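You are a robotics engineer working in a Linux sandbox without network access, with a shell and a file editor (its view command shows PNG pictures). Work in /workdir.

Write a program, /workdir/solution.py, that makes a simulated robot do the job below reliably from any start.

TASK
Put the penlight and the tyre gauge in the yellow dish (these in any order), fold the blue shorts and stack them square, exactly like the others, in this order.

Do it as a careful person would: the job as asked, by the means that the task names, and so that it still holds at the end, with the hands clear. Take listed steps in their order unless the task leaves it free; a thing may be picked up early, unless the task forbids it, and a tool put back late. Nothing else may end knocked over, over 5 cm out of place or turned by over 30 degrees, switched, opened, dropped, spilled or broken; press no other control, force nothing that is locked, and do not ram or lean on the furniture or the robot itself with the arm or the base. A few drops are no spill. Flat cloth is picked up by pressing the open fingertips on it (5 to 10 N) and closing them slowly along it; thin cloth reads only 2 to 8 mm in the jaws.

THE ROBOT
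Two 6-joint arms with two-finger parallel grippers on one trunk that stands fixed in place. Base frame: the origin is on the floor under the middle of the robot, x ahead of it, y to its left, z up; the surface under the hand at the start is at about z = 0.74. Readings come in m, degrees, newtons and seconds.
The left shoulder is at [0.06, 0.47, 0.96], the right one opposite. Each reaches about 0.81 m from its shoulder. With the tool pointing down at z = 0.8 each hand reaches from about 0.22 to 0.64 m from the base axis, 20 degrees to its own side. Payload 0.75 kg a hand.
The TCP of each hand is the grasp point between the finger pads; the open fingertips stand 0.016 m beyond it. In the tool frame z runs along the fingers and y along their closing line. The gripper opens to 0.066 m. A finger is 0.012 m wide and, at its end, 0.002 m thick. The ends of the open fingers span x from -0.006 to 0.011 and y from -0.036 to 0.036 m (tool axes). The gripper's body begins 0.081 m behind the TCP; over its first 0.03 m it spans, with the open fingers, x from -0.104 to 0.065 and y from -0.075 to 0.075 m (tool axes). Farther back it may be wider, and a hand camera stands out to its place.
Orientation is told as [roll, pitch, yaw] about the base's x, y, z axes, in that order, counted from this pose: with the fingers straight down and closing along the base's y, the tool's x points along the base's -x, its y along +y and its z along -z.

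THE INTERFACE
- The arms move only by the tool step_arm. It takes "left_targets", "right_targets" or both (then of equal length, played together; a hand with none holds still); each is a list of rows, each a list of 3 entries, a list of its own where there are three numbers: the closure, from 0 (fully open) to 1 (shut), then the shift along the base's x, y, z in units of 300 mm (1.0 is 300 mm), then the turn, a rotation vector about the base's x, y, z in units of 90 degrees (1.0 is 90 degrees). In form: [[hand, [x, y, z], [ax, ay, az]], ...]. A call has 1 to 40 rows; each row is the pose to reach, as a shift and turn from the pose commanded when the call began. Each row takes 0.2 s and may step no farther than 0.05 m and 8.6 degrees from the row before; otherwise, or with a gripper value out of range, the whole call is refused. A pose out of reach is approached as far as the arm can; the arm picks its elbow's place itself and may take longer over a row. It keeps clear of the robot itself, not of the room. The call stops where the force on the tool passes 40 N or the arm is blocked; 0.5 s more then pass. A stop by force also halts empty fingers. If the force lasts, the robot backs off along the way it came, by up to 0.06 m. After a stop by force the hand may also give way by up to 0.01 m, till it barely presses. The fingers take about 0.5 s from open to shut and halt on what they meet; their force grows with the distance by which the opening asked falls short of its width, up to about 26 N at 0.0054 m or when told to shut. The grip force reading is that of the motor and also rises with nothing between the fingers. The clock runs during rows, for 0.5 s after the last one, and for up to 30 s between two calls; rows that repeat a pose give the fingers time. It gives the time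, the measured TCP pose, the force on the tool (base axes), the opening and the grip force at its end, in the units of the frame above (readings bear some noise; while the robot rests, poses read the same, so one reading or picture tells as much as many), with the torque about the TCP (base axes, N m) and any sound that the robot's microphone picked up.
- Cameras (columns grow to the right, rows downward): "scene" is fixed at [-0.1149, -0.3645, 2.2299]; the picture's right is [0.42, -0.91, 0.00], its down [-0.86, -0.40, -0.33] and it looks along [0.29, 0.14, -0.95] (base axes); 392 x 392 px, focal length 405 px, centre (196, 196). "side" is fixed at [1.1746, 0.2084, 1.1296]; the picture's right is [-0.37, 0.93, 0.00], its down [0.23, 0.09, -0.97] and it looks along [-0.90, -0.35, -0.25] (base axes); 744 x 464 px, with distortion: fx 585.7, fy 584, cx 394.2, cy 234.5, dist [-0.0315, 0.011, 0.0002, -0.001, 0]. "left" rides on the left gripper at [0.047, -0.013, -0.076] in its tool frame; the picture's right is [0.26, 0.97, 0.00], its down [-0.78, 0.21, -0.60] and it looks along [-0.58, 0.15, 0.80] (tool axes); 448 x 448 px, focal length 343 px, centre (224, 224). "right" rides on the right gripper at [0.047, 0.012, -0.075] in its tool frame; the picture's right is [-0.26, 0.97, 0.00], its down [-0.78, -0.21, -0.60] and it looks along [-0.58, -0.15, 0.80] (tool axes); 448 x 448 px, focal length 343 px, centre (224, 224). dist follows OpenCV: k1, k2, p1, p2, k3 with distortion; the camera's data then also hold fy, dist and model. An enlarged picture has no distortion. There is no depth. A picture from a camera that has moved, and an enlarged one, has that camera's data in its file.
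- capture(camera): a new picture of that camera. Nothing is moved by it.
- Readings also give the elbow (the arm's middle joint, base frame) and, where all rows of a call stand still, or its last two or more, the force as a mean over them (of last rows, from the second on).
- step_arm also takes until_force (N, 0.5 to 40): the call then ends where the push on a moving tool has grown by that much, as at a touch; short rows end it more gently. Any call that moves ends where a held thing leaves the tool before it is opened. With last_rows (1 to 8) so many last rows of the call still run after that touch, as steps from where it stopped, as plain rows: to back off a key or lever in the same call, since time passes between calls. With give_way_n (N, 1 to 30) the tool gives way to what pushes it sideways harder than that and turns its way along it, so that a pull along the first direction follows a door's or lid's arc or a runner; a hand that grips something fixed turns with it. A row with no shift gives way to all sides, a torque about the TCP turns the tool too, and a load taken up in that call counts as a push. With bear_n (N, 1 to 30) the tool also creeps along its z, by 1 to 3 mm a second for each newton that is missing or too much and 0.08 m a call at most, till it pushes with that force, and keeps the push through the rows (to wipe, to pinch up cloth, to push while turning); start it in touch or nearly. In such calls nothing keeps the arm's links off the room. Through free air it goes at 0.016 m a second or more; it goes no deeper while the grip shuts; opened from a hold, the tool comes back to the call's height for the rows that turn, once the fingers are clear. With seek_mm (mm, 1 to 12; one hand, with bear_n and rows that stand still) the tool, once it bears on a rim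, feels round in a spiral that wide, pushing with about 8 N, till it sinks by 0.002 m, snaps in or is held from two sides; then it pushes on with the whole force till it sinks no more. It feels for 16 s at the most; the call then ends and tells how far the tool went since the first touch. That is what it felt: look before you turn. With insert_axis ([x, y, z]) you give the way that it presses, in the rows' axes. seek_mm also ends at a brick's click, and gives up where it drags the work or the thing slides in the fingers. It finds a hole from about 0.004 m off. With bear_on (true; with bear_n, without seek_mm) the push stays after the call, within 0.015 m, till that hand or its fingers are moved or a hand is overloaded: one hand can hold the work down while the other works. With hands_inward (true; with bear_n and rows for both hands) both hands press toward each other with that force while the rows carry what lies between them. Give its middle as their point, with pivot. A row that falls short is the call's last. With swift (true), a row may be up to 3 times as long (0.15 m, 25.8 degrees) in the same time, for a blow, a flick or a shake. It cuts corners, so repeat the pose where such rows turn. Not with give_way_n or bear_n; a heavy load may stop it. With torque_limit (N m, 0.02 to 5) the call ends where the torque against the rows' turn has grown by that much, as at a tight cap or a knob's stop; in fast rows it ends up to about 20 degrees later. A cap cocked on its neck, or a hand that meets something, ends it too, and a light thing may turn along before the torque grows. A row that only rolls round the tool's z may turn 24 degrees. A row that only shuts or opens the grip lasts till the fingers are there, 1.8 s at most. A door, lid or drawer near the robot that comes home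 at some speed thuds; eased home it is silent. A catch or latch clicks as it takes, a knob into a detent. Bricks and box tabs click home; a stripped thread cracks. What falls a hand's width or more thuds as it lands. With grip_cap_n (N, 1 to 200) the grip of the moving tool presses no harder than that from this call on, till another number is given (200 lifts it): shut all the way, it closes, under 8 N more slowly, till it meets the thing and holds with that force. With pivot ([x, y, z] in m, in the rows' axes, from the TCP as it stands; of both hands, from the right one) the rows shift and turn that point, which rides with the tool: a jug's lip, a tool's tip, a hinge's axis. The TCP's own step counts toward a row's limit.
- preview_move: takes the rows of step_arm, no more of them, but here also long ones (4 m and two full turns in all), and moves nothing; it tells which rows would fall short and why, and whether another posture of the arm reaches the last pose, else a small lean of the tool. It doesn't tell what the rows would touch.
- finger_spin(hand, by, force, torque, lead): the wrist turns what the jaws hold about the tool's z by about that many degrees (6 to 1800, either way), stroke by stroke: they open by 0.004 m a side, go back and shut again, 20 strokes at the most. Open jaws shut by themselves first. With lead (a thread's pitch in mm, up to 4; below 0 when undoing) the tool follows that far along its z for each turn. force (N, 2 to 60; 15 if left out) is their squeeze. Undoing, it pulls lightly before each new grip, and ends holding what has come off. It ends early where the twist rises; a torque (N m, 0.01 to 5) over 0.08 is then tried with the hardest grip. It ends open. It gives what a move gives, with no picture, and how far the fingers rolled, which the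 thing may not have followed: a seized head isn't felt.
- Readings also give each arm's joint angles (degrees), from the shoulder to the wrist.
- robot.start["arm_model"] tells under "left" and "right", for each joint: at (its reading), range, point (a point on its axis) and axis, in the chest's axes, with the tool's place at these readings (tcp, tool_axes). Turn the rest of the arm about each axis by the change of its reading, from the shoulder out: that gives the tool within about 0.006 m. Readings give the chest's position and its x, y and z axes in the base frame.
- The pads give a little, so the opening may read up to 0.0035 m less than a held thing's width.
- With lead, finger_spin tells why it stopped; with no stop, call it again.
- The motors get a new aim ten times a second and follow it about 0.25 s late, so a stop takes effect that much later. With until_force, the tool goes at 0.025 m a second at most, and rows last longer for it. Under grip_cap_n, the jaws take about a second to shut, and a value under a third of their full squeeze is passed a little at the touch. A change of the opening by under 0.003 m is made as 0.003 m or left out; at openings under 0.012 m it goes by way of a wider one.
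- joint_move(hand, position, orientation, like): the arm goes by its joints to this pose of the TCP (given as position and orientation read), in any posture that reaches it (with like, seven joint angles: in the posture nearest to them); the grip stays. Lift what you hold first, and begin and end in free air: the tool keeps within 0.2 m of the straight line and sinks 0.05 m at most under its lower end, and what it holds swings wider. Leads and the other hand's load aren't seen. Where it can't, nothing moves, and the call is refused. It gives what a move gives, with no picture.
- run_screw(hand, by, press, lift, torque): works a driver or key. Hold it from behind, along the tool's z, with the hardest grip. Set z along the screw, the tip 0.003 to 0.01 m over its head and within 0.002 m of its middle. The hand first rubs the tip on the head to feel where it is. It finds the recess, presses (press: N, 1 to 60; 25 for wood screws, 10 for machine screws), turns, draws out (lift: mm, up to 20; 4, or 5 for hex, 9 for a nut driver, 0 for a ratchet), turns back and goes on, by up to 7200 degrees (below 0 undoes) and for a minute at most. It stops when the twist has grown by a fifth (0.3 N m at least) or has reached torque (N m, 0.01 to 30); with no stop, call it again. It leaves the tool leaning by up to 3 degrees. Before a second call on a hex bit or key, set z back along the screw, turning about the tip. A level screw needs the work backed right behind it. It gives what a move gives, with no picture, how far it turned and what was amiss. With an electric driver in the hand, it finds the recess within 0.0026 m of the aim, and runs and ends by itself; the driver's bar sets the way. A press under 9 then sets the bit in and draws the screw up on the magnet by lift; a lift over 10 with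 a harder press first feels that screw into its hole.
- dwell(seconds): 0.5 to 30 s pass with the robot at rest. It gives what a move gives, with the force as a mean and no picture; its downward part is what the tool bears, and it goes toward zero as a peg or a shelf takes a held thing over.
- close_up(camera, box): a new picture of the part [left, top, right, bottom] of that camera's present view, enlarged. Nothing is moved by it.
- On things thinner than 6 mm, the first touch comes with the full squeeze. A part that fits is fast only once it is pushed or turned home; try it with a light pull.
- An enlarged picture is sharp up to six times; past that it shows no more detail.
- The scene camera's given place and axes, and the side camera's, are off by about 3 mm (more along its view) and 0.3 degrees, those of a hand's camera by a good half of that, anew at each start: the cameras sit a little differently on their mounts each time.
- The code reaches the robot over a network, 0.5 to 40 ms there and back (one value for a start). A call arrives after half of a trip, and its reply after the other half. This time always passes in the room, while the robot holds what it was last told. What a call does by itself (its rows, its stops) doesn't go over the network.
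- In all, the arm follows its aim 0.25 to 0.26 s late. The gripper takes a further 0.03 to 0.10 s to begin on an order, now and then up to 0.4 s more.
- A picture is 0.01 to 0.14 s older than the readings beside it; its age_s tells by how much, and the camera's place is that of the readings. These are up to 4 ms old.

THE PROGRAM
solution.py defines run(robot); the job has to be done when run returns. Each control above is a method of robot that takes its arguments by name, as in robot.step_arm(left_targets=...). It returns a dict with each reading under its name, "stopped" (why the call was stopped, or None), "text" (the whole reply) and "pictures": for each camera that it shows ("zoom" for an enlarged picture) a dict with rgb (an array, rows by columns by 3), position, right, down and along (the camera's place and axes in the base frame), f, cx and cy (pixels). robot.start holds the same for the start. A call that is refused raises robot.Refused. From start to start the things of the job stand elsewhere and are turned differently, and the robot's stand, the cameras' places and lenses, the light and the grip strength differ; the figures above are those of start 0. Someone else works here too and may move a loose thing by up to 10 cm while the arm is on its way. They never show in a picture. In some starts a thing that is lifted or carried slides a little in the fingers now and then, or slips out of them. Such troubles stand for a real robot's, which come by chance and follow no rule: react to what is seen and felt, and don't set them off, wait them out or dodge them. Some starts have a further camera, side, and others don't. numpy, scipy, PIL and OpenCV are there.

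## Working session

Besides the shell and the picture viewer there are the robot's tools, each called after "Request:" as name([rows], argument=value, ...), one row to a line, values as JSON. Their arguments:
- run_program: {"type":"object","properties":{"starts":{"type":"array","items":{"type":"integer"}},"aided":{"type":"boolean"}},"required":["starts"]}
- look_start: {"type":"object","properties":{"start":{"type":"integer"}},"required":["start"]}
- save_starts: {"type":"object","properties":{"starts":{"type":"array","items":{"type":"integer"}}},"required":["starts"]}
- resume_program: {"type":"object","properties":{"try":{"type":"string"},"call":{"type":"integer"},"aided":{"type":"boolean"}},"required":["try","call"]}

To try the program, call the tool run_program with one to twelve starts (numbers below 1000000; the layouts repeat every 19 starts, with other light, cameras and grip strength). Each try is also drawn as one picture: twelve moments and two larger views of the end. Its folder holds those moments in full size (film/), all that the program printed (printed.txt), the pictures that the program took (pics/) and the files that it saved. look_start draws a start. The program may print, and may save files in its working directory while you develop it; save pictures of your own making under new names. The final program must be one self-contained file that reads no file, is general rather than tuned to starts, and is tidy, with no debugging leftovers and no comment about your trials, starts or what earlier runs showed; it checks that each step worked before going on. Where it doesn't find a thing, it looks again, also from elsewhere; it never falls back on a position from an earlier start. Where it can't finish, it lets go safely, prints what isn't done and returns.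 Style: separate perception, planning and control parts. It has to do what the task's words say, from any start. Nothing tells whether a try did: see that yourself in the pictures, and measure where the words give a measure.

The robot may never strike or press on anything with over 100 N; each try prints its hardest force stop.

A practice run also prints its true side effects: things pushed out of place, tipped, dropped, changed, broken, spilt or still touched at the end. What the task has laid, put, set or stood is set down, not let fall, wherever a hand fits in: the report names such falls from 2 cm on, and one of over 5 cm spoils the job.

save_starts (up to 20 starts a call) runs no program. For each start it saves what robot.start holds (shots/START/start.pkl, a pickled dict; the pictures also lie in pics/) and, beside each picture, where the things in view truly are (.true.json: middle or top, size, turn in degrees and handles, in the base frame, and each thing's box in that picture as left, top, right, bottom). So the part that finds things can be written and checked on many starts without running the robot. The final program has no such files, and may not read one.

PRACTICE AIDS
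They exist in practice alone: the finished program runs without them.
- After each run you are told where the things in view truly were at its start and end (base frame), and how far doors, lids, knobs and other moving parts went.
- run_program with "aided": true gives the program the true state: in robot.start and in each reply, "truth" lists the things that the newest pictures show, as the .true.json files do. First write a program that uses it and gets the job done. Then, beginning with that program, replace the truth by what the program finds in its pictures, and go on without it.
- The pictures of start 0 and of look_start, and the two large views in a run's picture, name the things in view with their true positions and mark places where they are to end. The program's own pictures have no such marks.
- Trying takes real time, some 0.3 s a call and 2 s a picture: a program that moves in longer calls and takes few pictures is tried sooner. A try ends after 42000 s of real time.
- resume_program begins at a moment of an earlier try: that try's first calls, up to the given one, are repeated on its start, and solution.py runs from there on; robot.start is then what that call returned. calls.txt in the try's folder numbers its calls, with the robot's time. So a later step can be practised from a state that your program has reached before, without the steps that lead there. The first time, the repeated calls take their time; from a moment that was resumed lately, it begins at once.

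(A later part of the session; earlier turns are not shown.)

```bash
cd /workdir; cat src/a_geometry.py src/b_perception.py
```

```text
"""Puts the penlight and the tyre gauge in the dish, then folds the shorts onto their pile."""
import itertools
import re
from collections import namedtuple

import cv2
import numpy as np
from scipy import ndimage, optimize
from scipy.spatial.transform import Rotation

# ----------------------------------------------------------------------------
# Geometry
# ----------------------------------------------------------------------------

TABLE = 0.74
HANDS = ("left", "right")
SIDE = {"left": 1.0, "right": -1.0}
OTHER = {"left": "right", "right": "left"}
SHOULDER = {"left": np.array([0.06, 0.47, 0.96]), "right": np.array([0.06, -0.47, 0.96])}
UPPER_ARM, FOREARM, WRIST = 0.306, 0.300, 0.200
FINGERTIP = 0.016
FULL_OPENING = 0.066
DOWN = np.diag([-1.0, 1.0, -1.0])
UP = np.array([0.0, 0.0, 1.0])

# Folded shorts, from the corner where both folds meet; the waistband lies ahead and the legs' ends to the right.
FOLDED = np.array([(0, 0), (0.272, 0), (0.272, -0.19), (0.198, -0.21), (0.198, -0.30), (0.04, -0.285), (0, -0.267)])
PILE_MIDDLE = np.array([0.14, -0.142])
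PILE_TOP = TABLE + 0.032
LENGTH = 0.455
# Shorts halved lengthwise, from the waist end of the fold.
HALVED = np.array([(0, 0), (0.465, 0), (0.47, 0.275), (0.36, 0.28), (0.16, 0.245), (0.05, 0.19), (0, 0.185)])


class Setback(Exception):
    """A step could not be done as planned."""


def unit(vector):
    vector = np.asarray(vector, float)
    return vector / max(np.linalg.norm(vector), 1e-9)


def heading(vector):
    return float(np.degrees(np.arctan2(vector[1], vector[0])))


def direction(angle):
    return np.array([np.cos(np.radians(angle)), np.sin(np.radians(angle))])


def left_of(vector):
    return np.array([-vector[1], vector[0]])


def wrapped(angle, period=360.0):
    return (angle + period / 2) % period - period / 2


def distance(a, b):
    return float(np.linalg.norm(np.asarray(a)[:2] - np.asarray(b)[:2]))


def at(point, z):
    return np.array([point[0], point[1], z], float)


def bearing(hand, point):
    """Direction in which the arm points when it reaches for this point."""
    return heading(np.asarray(point)[:2] - SHOULDER[hand][:2])


class Frame(namedtuple("Frame", "origin angle")):
    """A place and heading on the table; local points are (ahead, to the left)."""

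    def world(self, points):
        ahead = direction(self.angle)
        return np.asarray(self.origin) + np.asarray(points, float) @ np.array([ahead, left_of(ahead)])

    def local(self, points):
        ahead = direction(self.angle)
        return (np.asarray(points, float)[..., :2] - self.origin) @ np.array([ahead, left_of(ahead)]).T


Box = namedtuple("Box", "frame length width")


def frame_between(points):
    """The frame midway between a left and a right point, headed across the line that joins them."""
    left, right = (points[hand][:2] for hand in HANDS)
    return Frame((left + right) / 2, heading(left - right) - 90)


def along_outline(corners, spacing=0.006):
    """Points at even spacing round a polygon."""
    return np.vstack([np.linspace(a, b, max(int(distance(a, b) / spacing), 1), endpoint=False)
                      for a, b in zip(corners, np.roll(corners, -1, axis=0))])


def rectangle(length, width):
    return np.array([(-1, -1), (1, -1), (1, 1), (-1, 1)]) * (length / 2, width / 2)


def tool_axes(yaw, tilt=0.0, towards=0.0):
    """Tool turned by yaw, whose fingers then lean by tilt towards a heading. Takes arrays."""
    yaw, tilt, towards = np.radians(np.broadcast_arrays(yaw, tilt, towards))
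    zero = np.zeros_like(yaw, float)
    lean = Rotation.from_rotvec(np.stack([tilt * np.sin(towards), -tilt * np.cos(towards), zero], -1))
    turn = Rotation.from_rotvec(np.stack([zero, zero, yaw], -1))
    return (lean * turn).as_matrix() @ DOWN


def yaw_of(axes):
    """The tool's turn about the vertical, apart from its lean."""
    _, _, z, w = Rotation.from_matrix(axes @ DOWN).as_quat()
    return wrapped(2 * np.degrees(np.arctan2(z, w)))


def tilt_of(axes):
    """How far the tool leans about its closing line."""
    return -np.degrees(np.arcsin(axes[2, 0]))


def hinge_of(axes):
    """The level direction across the closing line."""
    hinge = np.cross(axes[..., 1], UP)
    return hinge / np.linalg.norm(hinge, axis=-1, keepdims=True)


def rolled_about_tips(position, axes, angle):
    """The tool's pose after one fingertip has been raised and the other lowered."""
    rolled = Rotation.from_rotvec(np.radians(angle) * hinge_of(axes)).as_matrix() @ axes
    return position + FINGERTIP * (axes - rolled)[..., 2], rolled


def angle_between(axes, other):
    trace = np.sum(axes * other, axis=(-1, -2))
    return np.degrees(np.arccos(np.clip((trace - 1) / 2, -1, 1)))


# ----------------------------------------------------------------------------
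# Planning: poses that the arms can take
# ----------------------------------------------------------------------------

Goal = namedtuple("Goal", "position axes closure", defaults=(None, None, None))
Posture = namedtuple("Posture", "slack roll elbow wrist")

# Balls (x, y, z, radius in the tool frame) that enclose a gripper.
GRIPPER_BALLS = np.array([
    [0, 0, -0.01, 0.030], [0, 0, -0.05, 0.040], [0, 0.05, -0.095, 0.035], [0, -0.05, -0.095, 0.035],
    [0.04, 0, -0.095, 0.030], [-0.08, 0, -0.11, 0.040], [0, 0, -0.14, 0.050], [0, 0, -0.20, 0.050]])
BODY_CORNERS = np.array([(x, y, -0.081) for x, y in ((-0.104, 0.03), (-0.104, -0.03), (0.065, 0), (0, 0.075), (0, -0.075))])
PLATFORM_EDGE = 0.185


def posture(hand, position, axes):
    """The arm's elbow and wrist at a tool pose, and how many degrees are left to its nearest limit."""
    wrist = np.asarray(position) - WRIST * axes[..., 2]
    offset = wrist - SHOULDER[hand]
    out, up = np.hypot(offset[..., 0], offset[..., 1]), offset[..., 2]
    stretch = np.hypot(out, up)
    cosine = (UPPER_ARM ** 2 + stretch ** 2 - FOREARM ** 2) / (2 * UPPER_ARM * stretch)
    upper = np.arctan2(out, up) - np.arccos(np.clip(cosine, -1, 1))
    fore = np.arctan2(out - UPPER_ARM * np.sin(upper), up - UPPER_ARM * np.cos(upper))
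    radial = offset * [1, 1, 0] / out[..., None]
    across = np.cross(UP, radial)
    along = radial * np.sin(fore)[..., None] + UP * np.cos(fore)[..., None]
    local = np.stack([np.cross(across, along), across, along], -2) @ axes
    bend = np.degrees(np.arccos(np.clip(local[..., 2, 2], -1, 1)))
    twist = np.degrees(np.arctan2(local[..., 1, 2], local[..., 0, 2]))
    roll = np.degrees(np.arctan2(local[..., 2, 1], -local[..., 2, 0]))
    shoulder = np.degrees(upper) - 11.3
    slack = np.min([(0.603 - stretch) / 0.002, 70 - shoulder, 175 - np.degrees(fore) + shoulder,
                    126 - bend, bend - 12, 110 - np.abs(twist), 168 - np.abs(roll)], axis=0)
    elbow = SHOULDER[hand] + UPPER_ARM * (radial * np.sin(upper)[..., None] + UP * np.cos(upper)[..., None])
    return Posture(slack, roll, elbow, wrist)


def arm_balls(hand, position, axes):
    _, _, elbow, wrist = posture(hand, position, axes)
    centres = [position + axes @ ball[:3] for ball in GRIPPER_BALLS]
    centres += [wrist + share * (elbow - wrist) for share in (0.2, 0.4, 0.6, 0.8)]
    return np.stack(centres, -2), np.append(GRIPPER_BALLS[:, 3], [0.045] * 4)


def clearance(left_position, left_axes, right_position, right_axes):
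    """Free space between the arms, for each left orientation (rows) and each right one (columns)."""
    left, radii = arm_balls("left", left_position, left_axes)
    right, _ = arm_balls("right", right_position, right_axes)
    gaps = np.linalg.norm(left[:, None, :, None] - right[None, :, None, :], axis=-1)
    return (gaps - radii[:, None] - radii).min(axis=(2, 3))


SHARES = (0.2, 0.4, 0.6, 0.8)
LEANS = np.array([(0, 0)] + [(tilt, towards) for tilt in range(5, 120, 5) for towards in range(0, 360, 15)], float)


def blend(start, end, share):
    """The pose a share of the way between two others."""
    turn = Rotation.from_matrix(end.axes @ start.axes.T).as_rotvec()
    return Goal(start.position + share * (end.position - start.position),
                Rotation.from_rotvec(share * turn).as_matrix() @ start.axes)


def carry_options(hand, position, yaw, lean=(0.0, 0.0), before=None):
    """Orientations that reach a position in free air, with their costs."""
    turns = np.repeat([0.0, -15, 15, -35, 35], len(LEANS))
    leans = np.tile(LEANS, (5, 1))
    axes = tool_axes(yaw + turns, leans[:, 0], leans[:, 1])
    wanted = tool_axes(yaw, *lean)
    cost = angle_between(axes, wanted) + 0.5 * np.abs(turns)
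    slack = posture(hand, position, axes).slack
    cost += 2.0 * np.clip(7 - slack, 0, None)
    if before is not None:
        cost += 0.25 * angle_between(axes, before.axes)
        on_the_way = [posture(hand, *blend(before, Goal(position, axes), share)[:2]).slack for share in SHARES]
        cost += 1.5 * np.clip(4 - np.min(on_the_way, axis=0), 0, 20)
    usable = (slack > 1) & (lowest_body_height(position, axes) > TABLE + 0.012)
    return axes[usable], cost[usable]


def body_corners(position, axes):
    """Corners of the gripper's body where it begins, behind the fingers."""
    return np.asarray(position)[..., None, :] + BODY_CORNERS @ np.swapaxes(axes, -1, -2)


def lowest_body_height(position, axes):
    return body_corners(position, axes)[..., 2].min(axis=-1)


def pinch_options(hand, point, line, freedom, later_turn=0.0, tilt=0.0, flips=(0.0, 180.0)):
    """Orientations with level fingertips on a point, closing within freedom of a line if they can, with their costs."""
    turns, flips, tilts = (grid.ravel() for grid in np.meshgrid(
        np.arange(-freedom - 20, freedom + 21, 5.0), flips, np.arange(-48, 49, 4.0)))
    yaws = line - 90 + turns + flips
    axes = tool_axes(yaws, tilts, yaws)
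    tcp = np.asarray(point) - FINGERTIP * axes[..., 2]
    slack = np.min([posture(hand, tcp + rise * UP, axes).slack for rise in (-0.035, 0.07)], axis=0)
    cost = np.abs(turns) + 0.5 * np.abs(tilts - tilt) + 0.05 * np.abs(wrapped(yaws - bearing(hand, point)))
    rolled = [posture(hand, *rolled_about_tips(tcp - 0.02 * UP, axes, angle)).slack for angle in (-6, 6)]
    cost += 1.5 * np.clip(8 - slack, 0, None) + np.clip(2 - np.min(rolled, axis=0), 0, None)
    room = body_corners(tcp, axes)[..., 0].min(axis=-1) - PLATFORM_EDGE
    cost += 600 * np.clip(0.008 - room, 0, None) + 100 * (room < 0) + 80 * (np.abs(turns) > freedom)
    usable = (slack > 1) & (lowest_body_height(tcp, axes) > point[2] + 0.012)
    usable &= np.abs(posture(hand, tcp, axes).roll - later_turn) < 165
    return axes[usable], cost[usable]


def path_options(hand, points, way=None):
    """Orientations in which the fingertips can follow a path, with their costs; to push, they point the way."""
    leans = LEANS[LEANS[:, 0] <= 55]
    axes = tool_axes(np.mean([bearing(hand, point) for point in points]), leans[:, 0], leans[:, 1])
    tools = [point - FINGERTIP * axes[..., 2] for point in points]
    slack = np.min([posture(hand, tool + rise * UP, axes).slack for tool in tools for rise in (-0.02, 0.06)], axis=0)
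    room = np.min([body_corners(tool, axes)[..., 0].min(axis=-1) for tool in tools], axis=0) - PLATFORM_EDGE
    body = body_corners(tools[0], axes) - points[0]
    usable = (slack > 1) & (room > 0) & (body[..., 2].min(axis=-1) > 0.012)
    cost = leans[:, 0]
    if way is not None:
        lead = np.degrees(np.arctan2(axes[:, :2, 2] @ way, -axes[:, 2, 2]))
        usable &= (lead > 12) & (body[..., 2].min(axis=-1) > 0.03) & ((body[..., :2] @ way < 0) | (body[..., 2] > 0.075)).all(axis=-1)
        cost = 0.2 * cost + np.clip(30 - lead, 0, None)
    return axes[usable], (cost + 3 * np.clip(8 - slack, 0, None))[usable]


def choose_orientations(positions, options, gap=0.02):
    """The cheapest orientation for each hand, such that the arms keep apart."""
    for hand, (axes, _) in options.items():
        if not len(axes):
            raise Setback(f"the {hand} hand does not reach {np.round(positions[hand], 2)}")
    for stride in (1, 4, 16):
        best = {hand: np.argsort(cost)[:60 * stride:stride] for hand, (_, cost) in options.items()}
        left, right = (options[hand][0][best[hand]] for hand in HANDS)
        free = clearance(positions["left"], left, positions["right"], right)
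        cost = options["left"][1][best["left"]][:, None] + options["right"][1][best["right"]]
        cost = cost + 400 * np.clip(2 * gap - free, 0, None) + np.where(free > gap, 0, np.inf)
        if np.isfinite(cost.min()):
            row, column = np.unravel_index(np.argmin(cost), cost.shape)
            return {"left": left[row], "right": right[column]}
    raise Setback("the hands would meet")


def arc(hand, start, end, bulge=0.0):
    """Points on the way between two others, round the shoulder."""
    radii, bearings = ([measure(point) for point in (start, end)] for measure in (
        lambda point: distance(point, SHOULDER[hand]), lambda point: bearing(hand, point)))
    return [SHOULDER[hand][:2] + (np.interp(share, (0, 1), radii) + bulge * np.sin(np.pi * share))
            * direction(np.interp(share, (0, 1), bearings)) for share in SHARES]


def poses_along(hand, start, goal, points, height):
    """Poses that lead from one pose to another by way of points, at a height at least."""
    ends = (start, goal)
    bearings = [bearing(hand, pose.position) for pose in ends]
    rolls = [posture(hand, pose.position, pose.axes).roll for pose in ends]
    turn = wrapped(yaw_of(goal.axes) - yaw_of(start.axes))
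    turn += 360 * np.round((bearings[1] - bearings[0] - rolls[1] + rolls[0] - turn) / 360)
    poses = []
    for share, point in zip(SHARES, points):
        position = at(point, max(height, np.interp(share, (0, 1), [pose.position[2] for pose in ends])))
        fingers = (1 - share) * start.axes[:, 2] + share * goal.axes[:, 2]
        lean = (np.degrees(np.arctan2(np.linalg.norm(fingers[:2]), -fingers[2])), heading(fingers))
        axes, cost = carry_options(hand, position, yaw_of(start.axes) + share * turn, lean)
        if not len(axes):
            raise Setback(f"the {hand} hand finds no way to {np.round(goal.position, 2)}")
        poses.append(Goal(position, axes[np.argmin(cost)], goal.closure))
    return poses + [goal._replace(position=at(goal.position, max(goal.position[2], height - 0.05))), goal]


def free_ways(starts, goals):
    """Poses for each hand that has a goal, on a way that keeps clear of the other hand."""
    choices = []
    for height, bulge in ((0.16, 0.0), (0.17, -0.08), (0.10, 0.03), (0.08, 0.08)):
        ways = {hand: poses_along(hand, starts[hand], goal, arc(hand, starts[hand].position, goal.position, bulge),
                                  TABLE + height) for hand, goal in goals.items()}
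        waypoints = [dict(zip(ways, poses)) for poses in zip(*ways.values())]
        pairs = [[{**starts, **waypoint}[hand] for hand in HANDS] for waypoint in waypoints]
        choices.append((min(clearance(left.position, left.axes[None], right.position, right.axes[None]).item()
                            for left, right in pairs), waypoints))
        if choices[-1][0] > 0.02:
            break
    return max(choices, key=lambda choice: choice[0])[1]


# ----------------------------------------------------------------------------
# Perception
# ----------------------------------------------------------------------------

Table = namedtuple("Table", "near left right front")
Look = namedtuple("Look", "colour height length width")

LOOKS = {
    "penlight": Look("red", 0.018, 0.066, 0.024),
    "tyre gauge": Look("green", 0.016, 0.069, 0.024),
    "dish": Look("yellow", 0.025, 0.150, 0.104),
}
TRAY_HEIGHT = 0.045

COLOURS = {
    "blue": lambda red, green, blue: blue - red > 0.16 * (blue + 10),
    "red": lambda red, green, blue: red > 1.65 * np.maximum(green, blue) + 5,
    "green": lambda red, green, blue: green > 1.17 * np.maximum(red, blue) + 3,
    "yellow": lambda red, green, blue: (blue < 0.66 * np.minimum(red, green)) & (green > 0.6 * red) & (red > 80),
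}
# Corners of a wedge that encloses a finger, from its inner face in the tool frame.
FINGER = np.array([(x, y, z) for z, xs, ys in ((0.017, (-0.007, 0.012), (-0.001, 0.004)),
                                               (-0.055, (-0.028, 0.028), (-0.001, 0.028))) for x in xs for y in ys])
HELD_THING = np.array([(x, y, z) for x in (-0.05, 0.05) for y in (-0.015, 0.015) for z in (-0.006, 0.016)])


def project(picture, points):
    """Pixels (column, row) of points in the base frame, and their depths."""
    offset = np.asarray(points, float) - picture["position"]
    depth = offset @ picture["along"]
    scale = picture["f"] / np.maximum(depth, 1e-3)
    return np.stack([picture["cx"] + scale * (offset @ picture["right"]),
                     picture["cy"] + scale * (offset @ picture["down"])], -1), depth


def gripper_silhouette(picture, position, axes, opening, holding):
    """The pixels of a hand camera's picture that its own fingers cover, and the thing that they hold."""
    covered = np.zeros(picture["rgb"].shape[:2], np.uint8)
    for corners in [(FINGER + (0, opening / 2, 0)) * (1, side, 1) for side in (1, -1)] + [HELD_THING] * holding:
        pixels, _ = project(picture, position + corners @ axes.T)
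        cv2.fillConvexPoly(covered, cv2.convexHull(pixels.astype(np.int32)), 1)
    return covered


class TopView:
    """A picture laid out on a level plane; columns run along x and rows along y."""

    def __init__(self, picture, centre, half, z=TABLE, cell=0.002, covered=None):
        self.picture, self.cell, self.z = picture, cell, z
        self.eye = np.asarray(picture["position"])
        self.centre = np.asarray(centre, float)[:2]
        self.origin = self.centre - half
        steps = np.arange(int(2 * half / cell) + 1) * cell
        xs, ys = np.meshgrid(self.origin[0] + steps, self.origin[1] + steps)
        self.points = np.stack([xs, ys], -1)
        pixels, depth = project(picture, np.stack([xs, ys, np.full_like(xs, z)], -1))
        pixels = (pixels - 0.5).astype(np.float32)
        rows, columns = picture["rgb"].shape[:2]
        self.framed = (depth > 0.02) & (pixels >= 0).all(-1) & (pixels <= (columns - 1, rows - 1)).all(-1)
        self.seen = self.framed if covered is None else self.framed & (cv2.remap(covered, pixels, None, cv2.INTER_NEAREST) == 0)
        self.rgb = cv2.remap(picture["rgb"].astype(np.float32), pixels, None, cv2.INTER_LINEAR,
                             borderMode=cv2.BORDER_REPLICATE)
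        self.channels = np.moveaxis(cv2.GaussianBlur(self.rgb, (0, 0), 0.8), -1, 0)

    def world(self, pixels):
        return self.origin + np.asarray(pixels, float) * self.cell

    def pixels(self, points):
        return (np.asarray(points, float)[..., :2] - self.origin) / self.cell

    def sample(self, image, points):
        columns, rows = np.moveaxis(np.clip(np.rint(self.pixels(points)).astype(int), 0, len(image) - 1), -1, 0)
        return image[rows, columns]

    def coloured(self, colour):
        return COLOURS[colour](*self.channels) & self.seen

    def warmth(self):
        red, _, blue = self.channels
        return (red - blue) / (red + blue + 10)

    def within(self, point, radius):
        return np.linalg.norm(self.points - np.asarray(point)[:2], axis=-1) < radius

    def grown(self, mask, margin):
        """The mask, widened by a margin or narrowed by a negative one."""
        if margin < 0:
            return ndimage.distance_transform_edt(mask) * self.cell > -margin
        return ndimage.distance_transform_edt(~mask) * self.cell <= margin if mask.any() else mask

    def area(self, mask):
        return mask.sum() * self.cell ** 2

    def beneath(self, depth):
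        """Where the points at this depth under the plane appear."""
        return self.points + (self.eye[:2] - self.points) * depth / (self.eye[2] - self.z + depth)

    def behind(self, z):
        """What the view's points hide, or show, on the plane at another height."""
        return self.points + (self.points - self.eye[:2]) * (self.z - z) / (self.eye[2] - self.z)

    def top_face(self, mask, height):
        """The silhouette of an upright thing without the sides that the camera sees."""
        return mask & self.sample(mask | ~self.seen, self.beneath(height))

    def box(self, mask):
        """The smallest rectangle round a patch, headed along its length."""
        centre, sides, angle = cv2.minAreaRect(np.argwhere(mask)[:, ::-1].astype(np.float32))
        frame = Frame(self.world(centre), wrapped(angle + (90 if sides[1] > sides[0] else 0), 180))
        return Box(frame, (max(sides) + 1) * self.cell, (min(sides) + 1) * self.cell)


def largest_patch(mask):
    labels, count = ndimage.label(mask)
    return labels == 1 + np.argmax(np.bincount(labels.ravel())[1:]) if count else mask


def likeness(patch, other):
    return (patch & other).sum() / max((patch | other).sum(), 1)


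def fit_outline(view, mask, corners, guesses, hidden=None):
    """The frame in which an outline best matches a patch, and the mean distance between their edges."""
    clear = view.grown(view.seen if hidden is None else view.seen & ~hidden, -3 * view.cell)
    edge = (mask ^ ndimage.binary_erosion(mask)) & clear
    if not edge.any():
        return guesses[0], np.inf
    gaps = ndimage.distance_transform_edt(~edge) * view.cell * np.where(mask, -1, 1) - view.cell / 2
    outline = along_outline(corners)
    middle = outline.mean(axis=0)

    def misfit(pose, shown):
        points = Frame(pose[:2], pose[2] * 500).world(outline[shown] - middle)
        return ndimage.map_coordinates(gaps, view.pixels(points).T[::-1], order=1, mode="nearest")

    def refined(frame):
        for _ in range(3):
            shown = view.sample(clear, frame.world(outline))
            if shown.sum() < 10:
                return frame, np.inf
            guess = np.array([*frame.world(middle), frame.angle / 500])
            fit = optimize.least_squares(lambda pose: np.append(misfit(pose, shown), 0.3 * (pose - guess)), guess,
                                         loss="soft_l1", f_scale=0.003, x_scale=0.01, max_nfev=25)
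            frame = Frame(Frame(fit.x[:2], fit.x[2] * 500).world(-middle), wrapped(fit.x[2] * 500))
        return frame, float(np.abs(fit.fun).mean())

    return min(map(refined, guesses), key=lambda result: result[1])


def table_patch(view):
    """The table's top, with all that stands on it, and the warmth of its colour."""
    warmth, brightness = view.warmth(), view.channels[0]
    ahead = view.seen & view.within((0.55, 0.0), 0.35) & (warmth > 0.04)
    usual = np.median(warmth[ahead])
    bare = view.seen & (np.abs(warmth - usual) < 0.5 * usual) & (brightness > 0.6 * np.median(brightness[ahead]))
    bare = largest_patch(view.grown(bare, -0.015))
    hull = cv2.convexHull(np.argwhere(view.grown(bare, 0.015))[:, ::-1].astype(np.int32))
    return cv2.fillConvexPoly(np.zeros(bare.shape, np.uint8), hull, 1) > 0, usual


def find_thing(view, name, allowed=True):
    """The rectangle round a thing that is known by its colour, or None unless it shows as a whole."""
    look = LOOKS[name]
    mask = view.coloured(look.colour) & allowed
    mask = mask & largest_patch(view.grown(mask, 0.006))
    mask = view.top_face(ndimage.binary_fill_holes(mask), look.height if name == "dish" else 0.0)
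    if mask.sum() < 3:
        return None
    box = view.box(mask)
    whole = 0.8 * look.length < box.length < 1.4 * look.length and look.width - 0.012 < box.width < look.width + 0.025
    return box if whole else None


def refind_dish(view, dish):
    """The dish's frame from the hand that holds a thing over it, or None if it has gone."""
    hidden = view.coloured("red") | ndimage.binary_fill_holes(view.coloured("green"))
    shown = view.seen & ~view.grown(hidden, 0.002)
    yellow = COLOURS["yellow"](*view.channels) & view.framed
    evidence = np.where(yellow, 1.0, -1.0 * shown).astype(np.float32)
    pull = 0.002 * np.linalg.norm(view.points - dish.frame.origin, axis=-1) / view.cell ** 2
    scores = []
    for turn in np.arange(-15, 16, 3.0):
        local = Frame(view.centre, dish.frame.angle + turn).local(view.points)
        inside = (np.abs(local) < (dish.length / 2, dish.width / 2)).all(axis=-1).astype(np.float32)
        score = cv2.filter2D(evidence, -1, inside, borderType=cv2.BORDER_CONSTANT) - pull
        scores.append((score.max(), Frame(view.points.reshape(-1, 2)[np.argmax(score)], dish.frame.angle + turn)))
    score, frame = max(scores, key=lambda entry: entry[0])
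    return frame if view.area(yellow) > 0.0006 and score > 0.5 * yellow.sum() - pull.max() / 2 else None


def find_tray(view, table_warmth, on_table, expected=None):
    """The rectangle of the tray's rim, or None."""
    grey = view.seen & on_table & (view.warmth() < 0.6 * table_warmth)
    core = largest_patch(view.grown(ndimage.binary_fill_holes(view.grown(grey, 0.004)), -0.03))
    if not core.any():
        return None
    rim = view.top_face(view.grown(core, 0.026) | ~on_table, TRAY_HEIGHT) & view.grown(core, 0.03)
    box = view.box(rim)
    if expected:
        hidden = view.grown(~on_table, 0.01) | view.grown(view.coloured("blue"), 0.004)
        guesses = [expected.frame, Frame(box.frame.origin, expected.frame.angle)]
        box = expected._replace(frame=fit_outline(view, rim, rectangle(expected.length, expected.width), guesses, hidden)[0])
    return box if 0.15 < box.width < box.length < 0.4 else None


class Cameras:
    def __init__(self, robot, arms):
        self.robot, self.arms = robot, arms
        self.scene = self.picture("scene")

    def picture(self, camera):
        return self.robot.capture(camera=camera)["pictures"][camera]

    def overview(self):
        return TopView(self.picture("scene"), (0.6, 0.0), 1.1, TABLE + 0.01, 0.004)

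    def top_view(self, centre, half, z=TABLE, cell=0.002):
        """The surroundings of a point, from an enlarged scene picture."""
        middle, depth = project(self.scene, at(centre, z))
        size = np.array(self.scene["rgb"].shape[1::-1])
        reach = min(half * self.scene["f"] / depth, size.min() // 2)
        middle = np.clip(middle, reach, size - reach)
        box = [int(value) for value in (*(middle - reach), *(middle + reach))]
        return TopView(self.robot.close_up(camera="scene", box=box)["pictures"]["zoom"], centre, half, z, cell)

    def hand_view(self, hand, centre, half, z=TABLE, cell=0.001, holding=False):
        picture, arms = self.picture(hand), self.arms
        covered = gripper_silhouette(picture, arms.position(hand), arms.axes(hand), arms.opening(hand), holding)
        return TopView(picture, centre, half, z, cell, covered)

    def held_patch(self, hand, name):
        """Where a thing shows in the picture of the hand that holds it."""
        picture = cv2.GaussianBlur(self.picture(hand)["rgb"].astype(np.float32), (0, 0), 2)
        return largest_patch(COLOURS[LOOKS[name].colour](*np.moveaxis(picture, -1, 0)))
```

```bash
cd /workdir; cat src/d_things.py; cat dev/e24.py dev/e24base.py dev/dbg.py dev/wrap.py
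```

```text
# ----------------------------------------------------------------------------
# The job: finding things, and the rigid ones
# ----------------------------------------------------------------------------

class Workplace:
    """The robot at the table, and where things were last seen."""

    def __init__(self, robot):
        self.arms = Arms(robot)
        self.hands = Hands(self.arms)
        self.arms.park()
        self.cameras = Cameras(robot, self.arms)
        self.survey = self.cameras.overview()
        self.top, self.warmth = table_patch(self.survey)
        xs, ys = self.survey.points[self.top].T
        near = np.percentile(xs, 0.2) + 0.005
        self.table = Table(near, left=np.percentile(ys, 99.8), right=np.percentile(ys, 0.2), front=max(near + 0.025, 0.26))
        self.last_seen = {}
        self.tray = None
        self.pile = None
        self.waist_corner = None

    def on_table(self, view):
        return self.survey.sample(self.top, view.behind(self.survey.z))

    def look_for(self, name):
        """Finds a small thing, first where it was last and then all over the table."""
        patch = largest_patch(self.survey.coloured(LOOKS[name].colour) & self.top)
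        hint = self.last_seen.get(name, self.survey.points[patch].mean(axis=0) if patch.any() else None)
        tiles = [(self.table.near + x, self.table.left - y) for x in (0.2, 0.55) for y in (0.3, 0.7, 1.1)]
        looks = [(self.look_from_above, hint, 0.16), (self.look_by_hand, hint, 0.2)] if hint is not None else []
        looks += [(look, tile, 0.3) for look in (self.look_from_above, self.look_by_hand) for tile in tiles]
        for look, centre, half in looks:
            box = look(name, centre, half)
            if box:
                self.last_seen[name] = box.frame.origin
                return box
        raise Setback(f"the {name} is not to be seen")

    def look_from_above(self, name, centre, half):
        self.arms.park()
        view = self.cameras.top_view(centre, half, TABLE + LOOKS[name].height)
        return find_thing(view, name, self.on_table(view))

    def look_by_hand(self, name, centre, half):
        view = self.view_by_hand(centre, half, TABLE + LOOKS[name].height)
        return find_thing(view, name, self.on_table(view))

    def view_by_hand(self, centre, half, z):
        hand = "left" if centre[1] > 0 else "right"
        position = at((np.clip(centre[0], 0.28, 0.42), centre[1]), TABLE + 0.12 + half)
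        self.arms.park([other for other in HANDS if other != hand])
        self.arms.travel({hand: Goal(position, tool_axes(0.0, 18.0, 180.0), 0.0)})
        return self.cameras.hand_view(hand, centre, half, z, half / 150)

    def look_at_tray(self):
        """Finds the tray: where it is expected, or else as the largest grey patch on the left."""
        self.arms.park()
        for search in (self.tray is None, True):
            if search:
                view = self.cameras.overview()
                grey = view.grown(self.top & view.seen & (view.warmth() < 0.6 * self.warmth), -0.04)
                grey = largest_patch(grey & (view.points[..., 1] > self.table.left - 0.6))
                if not grey.any():
                    continue
            centre = view.points[grey].mean(axis=0) if search else self.tray.frame.origin
            view = self.cameras.top_view(centre, 0.27, TABLE + TRAY_HEIGHT)
            box = find_tray(view, self.warmth, self.on_table(view), self.tray)
            if box:
                self.tray = box
                return box
        raise Setback("the tray is not to be seen")

    def look_at_pile(self, expected=None):
        """Finds the pile: where it is expected, or else as the largest blue patch that is not in the tray."""
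        self.arms.park()
        expected = expected or self.pile
        if expected:
            centre = expected.world(PILE_MIDDLE)
        else:
            view = self.cameras.overview()
            patch = largest_patch(view.coloured("blue") & self.top & ~view.within(self.tray.frame.origin, 0.22))
            if view.area(patch) < 0.02:
                raise Setback("the pile is not to be seen")
            centre = view.points[patch].mean(axis=0)
        view = self.cameras.top_view(centre, 0.27, PILE_TOP)
        mask = largest_patch(view.coloured("blue") & view.grown(self.on_table(view), 0.06) & view.within(centre, 0.26))
        face = view.top_face(mask, PILE_TOP - TABLE - 0.01)
        angle = expected.angle if expected else 0.0
        frame, misfit = fit_garment(view, face, FOLDED, (angle - 20, angle, angle + 20))
        if misfit > 0.02:
            raise Setback("the pile is not to be seen")
        self.pile, self.pile_view, self.pile_mask = frame, view, mask
        return frame

    def ground(self, point):
        return PILE_TOP if self.pile_view.sample(self.pile_mask, point) else TABLE

    def beside_pile(self, view):
        """What shows of the shorts in a scene view; against the pile they do not."""
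        pile = self.pile_view.sample(self.pile_view.grown(self.pile_mask, 0.004), view.behind(self.pile_view.z))
        return view.coloured("blue") & ~pile

    def look_at_shorts(self, centre, half=0.33, z=TABLE + 0.01, cell=0.002):
        self.arms.park()
        view = self.cameras.top_view(centre, half, z, cell)
        cloth = largest_patch(self.beside_pile(view) & view.grown(self.on_table(view), 0.01))
        if view.area(cloth) < 0.01:
            raise Setback("the shorts are not where they should be")
        return view, cloth

    def find_shorts(self):
        """The middle of the shorts, wherever they lie on the table."""
        self.arms.park()
        for _ in range(2):
            view = self.cameras.overview()
            cloth = largest_patch(view.grown(self.beside_pile(view) & self.top, -0.01))
            if view.area(cloth) > 0.004:
                return view.points[cloth].mean(axis=0)
        raise Setback("the shorts are not to be seen")


class Tidier:
    """Puts the small things in the dish and shifts the tray."""

    def __init__(self, workplace):
        self.workplace = workplace
        self.arms, self.hands, self.cameras = workplace.arms, workplace.hands, workplace.cameras

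    def put_in_dish(self, name, other):
        """Works on until the thing is seen in the dish; the left hand passes on what the right cannot reach."""
        for _ in range(8):
            thing, dish, neighbour = map(self.workplace.look_for, (name, "dish", other))
            if lies_in(thing, dish):
                return
            hand = picking_hand(thing)
            if thing.frame.origin[0] < PLATFORM_EDGE + 0.055:
                self.hands.push(hand, *raking(thing.frame.origin), tips_first=False)
            elif self.pick_up(hand, name, thing.frame):
                relay = relay_place(self.workplace.table, self.workplace.tray, neighbour)
                if hand == "left":
                    self.set_down(hand, relay)
                else:
                    self.lay_in(name, dish, place_in_dish(dish, neighbour), relay)
            self.workplace.last_seen[name] = self.arms.position(hand)[:2]
        raise Setback(f"the {name} does not get into the dish")

    def pick_up(self, hand, name, frame):
        ground = self.workplace.ground(frame.origin)
        for _ in range(3):
            self.hands.hover({hand: Pinch(at(frame.origin, ground), frame.angle + 90, 0.052, 45)}, height=0.06, setback=0.025)
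            seen = find_thing(self.cameras.hand_view(hand, frame.origin, 0.16, ground + LOOKS[name].height), name)
            if seen is None:
                return False
            moved = distance(seen.frame.origin, frame.origin) > 0.022 or abs(wrapped(seen.frame.angle - frame.angle, 180)) > 12
            frame = seen.frame
            if not moved:
                break
        if not moved and self.hands.lower(hand, at(frame.origin, ground)) < 0.012:
            self.hands.shut([hand])
            if self.hands.holds_thing(hand):
                self.arms.shift({hand: 0.05 * UP}, step=0.025)
                if self.hands.holds_thing(hand):
                    return True
        self.hands.let_go(hand)
        return False

    def carry(self, hand, frame, rise=0.0):
        """Carries the held thing low over the table to a place, and tells whether it is still held."""
        arms, point = self.arms, at(frame.origin, TABLE + 0.045 + rise)
        axes, cost = pinch_options(hand, point, frame.angle + 90, 0, tilt=tilt_of(arms.axes(hand)))
        axes = arms.orient({hand: point}, {hand: (axes, cost + 0.06 * angle_between(axes, arms.axes(hand)))})[hand]
        goal = Goal(point - FINGERTIP * axes[:, 2], axes)
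        points = way_past(self.workplace.tray, arms.aim[hand].position, goal.position)
        poses = poses_along(hand, arms.aim[hand], goal, points, TABLE + 0.05 + rise + FINGERTIP)
        if arms.move(*({hand: pose} for pose in poses)) and self.hands.holds_thing(hand):
            return True
        if self.hands.holds_thing(hand):
            self.hands.lower(hand, at(arms.position(hand), TABLE + 0.004))
        self.hands.let_go(hand)
        return False

    def set_down(self, hand, frame):
        if self.carry(hand, frame):
            self.hands.lower(hand, at(frame.origin, TABLE + 0.003))
            self.hands.let_go(hand, 0.025)

    def carry_to_dish(self, name, frame):
        """Carries the held thing low over the dish; higher over its rim only if it has swung down in the fingers."""
        before = self.cameras.held_patch("right", name)
        if not self.carry("right", Frame(frame.origin + (0, 0.13), frame.angle)):
            return False
        rise = 0.03 * (likeness(before, self.cameras.held_patch("right", name)) < 0.7)
        self.arms.shift({"right": rise * UP})
        return self.carry("right", frame, rise)

    def lay_in(self, name, dish, offset, relay):
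        """Lays the held thing in the dish, or back on the table if the dish has gone."""
        for _ in range(3):
            if not self.carry_to_dish(name, Frame(dish.frame.world(offset), dish.frame.angle)):
                return
            view = self.cameras.hand_view("right", dish.frame.origin, 0.15, TABLE + LOOKS["dish"].height, 0.0015, True)
            frame = refind_dish(view, dish)
            if frame is None:
                break
            along, across = dish.frame.local(frame.origin)
            if abs(along) < 0.045 and abs(across) < 0.02:
                self.hands.lower("right", at(dish.frame.world(offset + (0, across)), TABLE + 0.009))
                return self.hands.let_go("right")
            dish = dish._replace(frame=frame)
        self.set_down("right", relay)

    def slide_tray(self, goal):
        """Slides the tray to a place by one of its walls."""
        arms, hands = self.arms, self.hands
        for attempt in range(5):
            tray = self.workplace.look_at_tray()
            if distance(tray.frame.origin, goal.origin) < 0.02 + 0.005 * attempt and abs(tray.frame.angle - goal.angle) < 18:
                return
            hold, line = tray_hold(tray, goal)
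            wall = at(tray.frame.world(hold), TABLE + TRAY_HEIGHT - 0.018)
            hands.hover({"left": Pinch(wall, tray.frame.angle + line, 0.036 + 0.007 * attempt, 0)}, height=0.06)
            if hands.lower("left", wall) < 0.01:
                hands.shut(["left"])
                if arms.opening("left") > EMPTY:
                    hands.slide("left", at(goal.world(hold) - wall[:2], 0.003), goal.angle - tray.frame.angle)
                    self.workplace.tray = tray._replace(frame=goal)
            hands.let_go("left", 0.025)
        raise Setback("the tray does not slide to its place")

    def slide_pile(self, goal, tolerance):
        """Drags the pile to a place with a fingertip."""
        dish = self.workplace.look_for("dish")
        for _ in range(6):
            if pile_offset(self.workplace.pile, goal) < tolerance:
                return
            self.hands.drag("right", [at(point, PILE_TOP) for point in plan_drag(self.workplace.pile, goal, dish)])
            self.workplace.look_at_pile(goal)
        raise Setback("the pile does not slide to its place")

    def push_stack(self, goal):
        """Pushes the pile by its sides, which leaves what lies on top alone, and learns where they touch the fingers."""
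        workplace, dish, play = self.workplace, self.workplace.look_for("dish"), {}
        for _ in range(16):
            push = plan_push(workplace.pile, goal, dish)
            if push is None:
                break
            end = push.start + (push.length + play.get(push.side, -0.008)) * push.way
            reached = self.hands.push(push.hand, at(push.start - PUSH_RUN_UP * push.way, PUSH_HEIGHT), at(end, PUSH_HEIGHT))
            pile = workplace.look_at_pile(Frame(workplace.pile.origin + push.length * push.way, workplace.pile.angle))
            moved = (pile.world(push.hold) - push.start) @ push.way
            play[push.side] = np.clip((reached[:2] - push.start) @ push.way - moved, -0.02, 0.02)
        if not lies_near(workplace.pile, goal, 0.04, 25):
            raise Setback("the pile does not get back to its place")
spy_on('tip_near','inner_hem_corners','measure_strip','cross_fold','measure_pack','measure_overhang','outermost_tip','likeness','plan_drag','plan_push','likeliest_waist_end','stacking_place','farthest_tip','nearest_waist_ends')
def mark(cls,name,before=None,after=None):
    f=getattr(cls,name)
    def w(s,*a,**k):
        if before: log('STAGE',before)
        v=f(s,*a,**k)
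        if after: log('STAGE',after,_show(v) if isinstance(v,(bool,np.bool_)) else '')
        return v
    setattr(cls,name,w)
mark(Job,'fold_and_stack','room'); mark(Spreader,'take_waistband','corner','hung'); mark(Spreader,'take_corner_from_table','retake','retaken'); mark(Spreader,'take_farthest_corners','chain','legs'); mark(Spreader,'take_trailing_waistband','trail')
mark(Folder,'lay_flat','lay'); mark(Folder,'take_centre_line','flat','line')
mark(Folder,'halve',None,'halved'); mark(Folder,'check_pack','packed'); mark(Folder,'lay_on_pile','fetched','stacked'); mark(Job,'return_pile','push','pushed')
mark(Spreader,'take_off_pile','off'); mark(Folder,'take_back','back'); mark(Spreader,'put_down','down'); mark(Job,'check_dish','end')
_att=Job.attempt
def attempt(s,step):
    def st():
        try: step()
        except (ValueError,IndexError):
            import traceback; log(traceback.format_exc()); raise
    v=_att(s,st)
    if v: log('SETBACK',v)
    return v
Job.attempt=attempt
_lo=Folder.lies_square
def lo(s):
    v=_lo(s)
    if 'side' in s.arms.robot.start['pictures']: s.cameras.picture('side')
    return v
Folder.lies_square=lo
_lp=Workplace.look_at_pile
def lp(s,*a):
    v=_lp(s,*a); log('   = pile',_show(v)); return v
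Workplace.look_at_pile=lp
_st=Hands.stretch
def stretch(s,longest,pull=7.5):
    v=_st(s,longest,pull); log('   = span',longest,round(v,3))
    if longest in (0.38,0.72): s.arms.robot.capture(camera='scene')
    return v
Hands.stretch=stretch
main=run
CAP=8200
_pl=Arms._play
def pl(s,*a):
    if time.time()-T0>CAP: raise KeyError('dev cap')
    return _pl(s,*a)
Arms._play=pl
_stack=Job.stack
def stack(s,x):
    _stack(s,x); log('STAGE square')
Job.stack=stack
import os
_m=re.search(r'start(\d+)',os.getcwd()); FORCE=[]
_init=Job.__init__
def init(s,robot):
    _init(s,robot); lay=round(s.workplace.table.near*1000+s.pile_home.origin[1]*1000)
    d=next((t for t in robot.start.get('truth') or [] if t['name']=='yellow dish inside'),None); key=d and (round(d['top'][0],2),round(d['top'][1],2))
    FORCE.extend({(0.27,-0.42):['flat','strip'],(0.32,-0.57):['strip','flat'],(0.37,-0.52):['pack','strip']}.get(key,['pack'])); log('FORCE',key,FORCE)
Job.__init__=init
def forced(cls,name,tag):
    f=getattr(cls,name)
    def w(s,*a,**k):
        v=f(s,*a,**k)
        if FORCE and FORCE[0]==tag: FORCE.pop(0); raise Setback('forced '+tag)
        return v
    setattr(cls,name,w)
forced(Folder,'take_centre_line','flat'); forced(Folder,'halve','strip')
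_cp=Folder.check_pack
def cp(s,*a):
    if FORCE and FORCE[0]=='pack':
        FORCE.pop(0); _cp(s,*a); raise Setback('forced pack')
    return _cp(s,*a)
Folder.check_pack=cp
spy_on('tip_near','inner_hem_corners','measure_strip','cross_fold','measure_pack','measure_overhang','outermost_tip','likeness','plan_drag','plan_push','likeliest_waist_end','stacking_place','farthest_tip','nearest_waist_ends')
def mark(cls,name,before=None,after=None):
    f=getattr(cls,name)
    def w(s,*a,**k):
        if before: log('STAGE',before)
        v=f(s,*a,**k)
        if after: log('STAGE',after,_show(v) if isinstance(v,(bool,np.bool_)) else '')
        return v
    setattr(cls,name,w)
mark(Job,'fold_and_stack','room'); mark(Spreader,'take_waistband','corner','hung'); mark(Spreader,'take_corner_from_table','retake','retaken'); mark(Spreader,'take_farthest_corners','chain','legs'); mark(Spreader,'take_trailing_waistband','trail')
mark(Folder,'lay_flat','lay'); mark(Folder,'take_centre_line','flat','line')
mark(Folder,'halve',None,'halved'); mark(Folder,'check_pack','packed'); mark(Folder,'lay_on_pile','fetched','stacked'); mark(Job,'return_pile','push','pushed')
mark(Spreader,'take_off_pile','off'); mark(Folder,'take_back','back'); mark(Spreader,'put_down','down'); mark(Job,'check_dish','end')
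_att=Job.attempt
def attempt(s,step):
    def st():
        try: step()
        except (ValueError,IndexError):
            import traceback; log(traceback.format_exc()); raise
    v=_att(s,st)
    if v: log('SETBACK',v)
    return v
Job.attempt=attempt
_lo=Folder.lies_square
def lo(s):
    v=_lo(s)
    if 'side' in s.arms.robot.start['pictures']: s.cameras.picture('side')
    return v
Folder.lies_square=lo
_lp=Workplace.look_at_pile
def lp(s,*a):
    v=_lp(s,*a); log('   = pile',_show(v)); return v
Workplace.look_at_pile=lp
_st=Hands.stretch
def stretch(s,longest,pull=7.5):
    v=_st(s,longest,pull); log('   = span',longest,round(v,3))
    if longest in (0.38,0.72): s.arms.robot.capture(camera='scene')
    return v
Hands.stretch=stretch
main=run
CAP=8200
_pl=Arms._play
def pl(s,*a):
    if time.time()-T0>CAP: raise KeyError('dev cap')
    return _pl(s,*a)
Arms._play=pl
_stack=Job.stack
def stack(s,x):
    _stack(s,x); log('STAGE square')
Job.stack=stack

import time,pickle
np.set_printoptions(precision=3,suppress=True,linewidth=200)
LOG=open('log.txt','w',buffering=1); T0=time.time()
def log(*a): print(*a,file=LOG)
class Spy:
    "robot wrapper that keeps the truth"
    def __init__(s,r): s._r=r; s.start=r.start; s.Refused=r.Refused; s.truth={}; s.keep(r.start); s.n=0; s.last=None
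    def keep(s,r):
        for t in sorted(r.get('truth') or [],key=lambda t:t.get('centre',[0,0,0])[2]): s.truth[t['name']]=t
    def __getattr__(s,n):
        def f(**k):
            r=getattr(s._r,n)(**k); s.n+=1
            if n in('capture','close_up'):
                s.keep(r); t=next((t for t in r.get('truth') or [] if t['name']=='blue shorts'),None)
                log(f'#{s.n} {n} {k.get("camera")}',*(('cloth',np.array(t['own_corners']).round(3).tolist(),'neck',t['neck'],'open',t['lies_open'],'top',t['top_z']) if t and k.get('camera') in('scene',) and t['own_corners']!=s.last else ())); s.last=t['own_corners'] if t and k.get('camera')=='scene' else s.last
            return r
        return f
    def cloth(s):
        t=s.truth['blue shorts']; return (*np.array(t['own_corners']),np.array(t['neck']))
_play=Arms._play
def play(s,rows,options):
    import sys
    ok=_play(s,rows,options); f=sys._getframe(1); names=[]
    while f and len(names)<2:
        if f.f_code.co_name not in('<genexpr>','move','shift','carry','set_closure','play','pl','w','travel','settle'): names.append(f.f_code.co_name)
        f=f.f_back
    o=f"#{s.robot.n} [{s.readings['clock']:.1f} rt{time.time()-T0:.0f}] {'<'.join(names)}"
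    for h in rows[0]: o+=f" | {h[0]} {s.position(h)} e{np.round((s.position(h)-rows[-1][h].position)*1000).astype(int)} F{np.round(s.force(h)).astype(int)} o{s.opening(h)} g{s.grip_force(h):.0f} y{yaw_of(s.axes(h)):.0f} t{np.degrees(np.arccos(min(1,-s.axes(h)[2,2]))):.0f}"
    log(o)
    if not ok:
        for h in rows[0]: log('    joints',h,s.readings.get(h+'_joint angles') or s.readings.get(h+'_joint_angles'))
    for l in s.readings['text'].split('\n'):
        if not l.startswith(('clock','left_','right_','chest','left joints','right joints','stops so far')): log('    >>',l.replace('out of reach, approached as far as the arm can','OOR')[:130])
    return ok
Arms._play=play
def cover(p,P,r=0.04):
    v=TopView(p,P,r,P[2]); return v.coloured('blue')[np.linalg.norm(v.points-P[:2],axis=-1)<r].mean()

def _show(v):
    if isinstance(v,Box): return f'Box({_show(v.frame)} {v.length:.3f}x{v.width:.3f})'
    if isinstance(v,Frame): return f'F({np.asarray(v.origin)} {v.angle:.1f})'
    if isinstance(v,tuple): return '('+', '.join(map(_show,v))+')'
    if isinstance(v,float): return f'{v:.3f}'
    if isinstance(v,np.ndarray) and v.size>12: return 'arr'
    if isinstance(v,np.ndarray): return str(v.round(3).tolist())
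    return str(v)
def spy_on(*names):
    for n in names:
        def w(*a,_f=globals()[n],_n=n,**k):
            v=_f(*a,**k); log('   =',_n,*[x for x in a if isinstance(x,str)],_show(v)); return v
        globals()[n]=w
spy_on('find_thing','refind_dish','find_tray')

def run(robot):
    import traceback
    try: main(Spy(robot))
    except Exception as e:
        log(traceback.format_exc()); print('ERR',repr(e)[:100])
```

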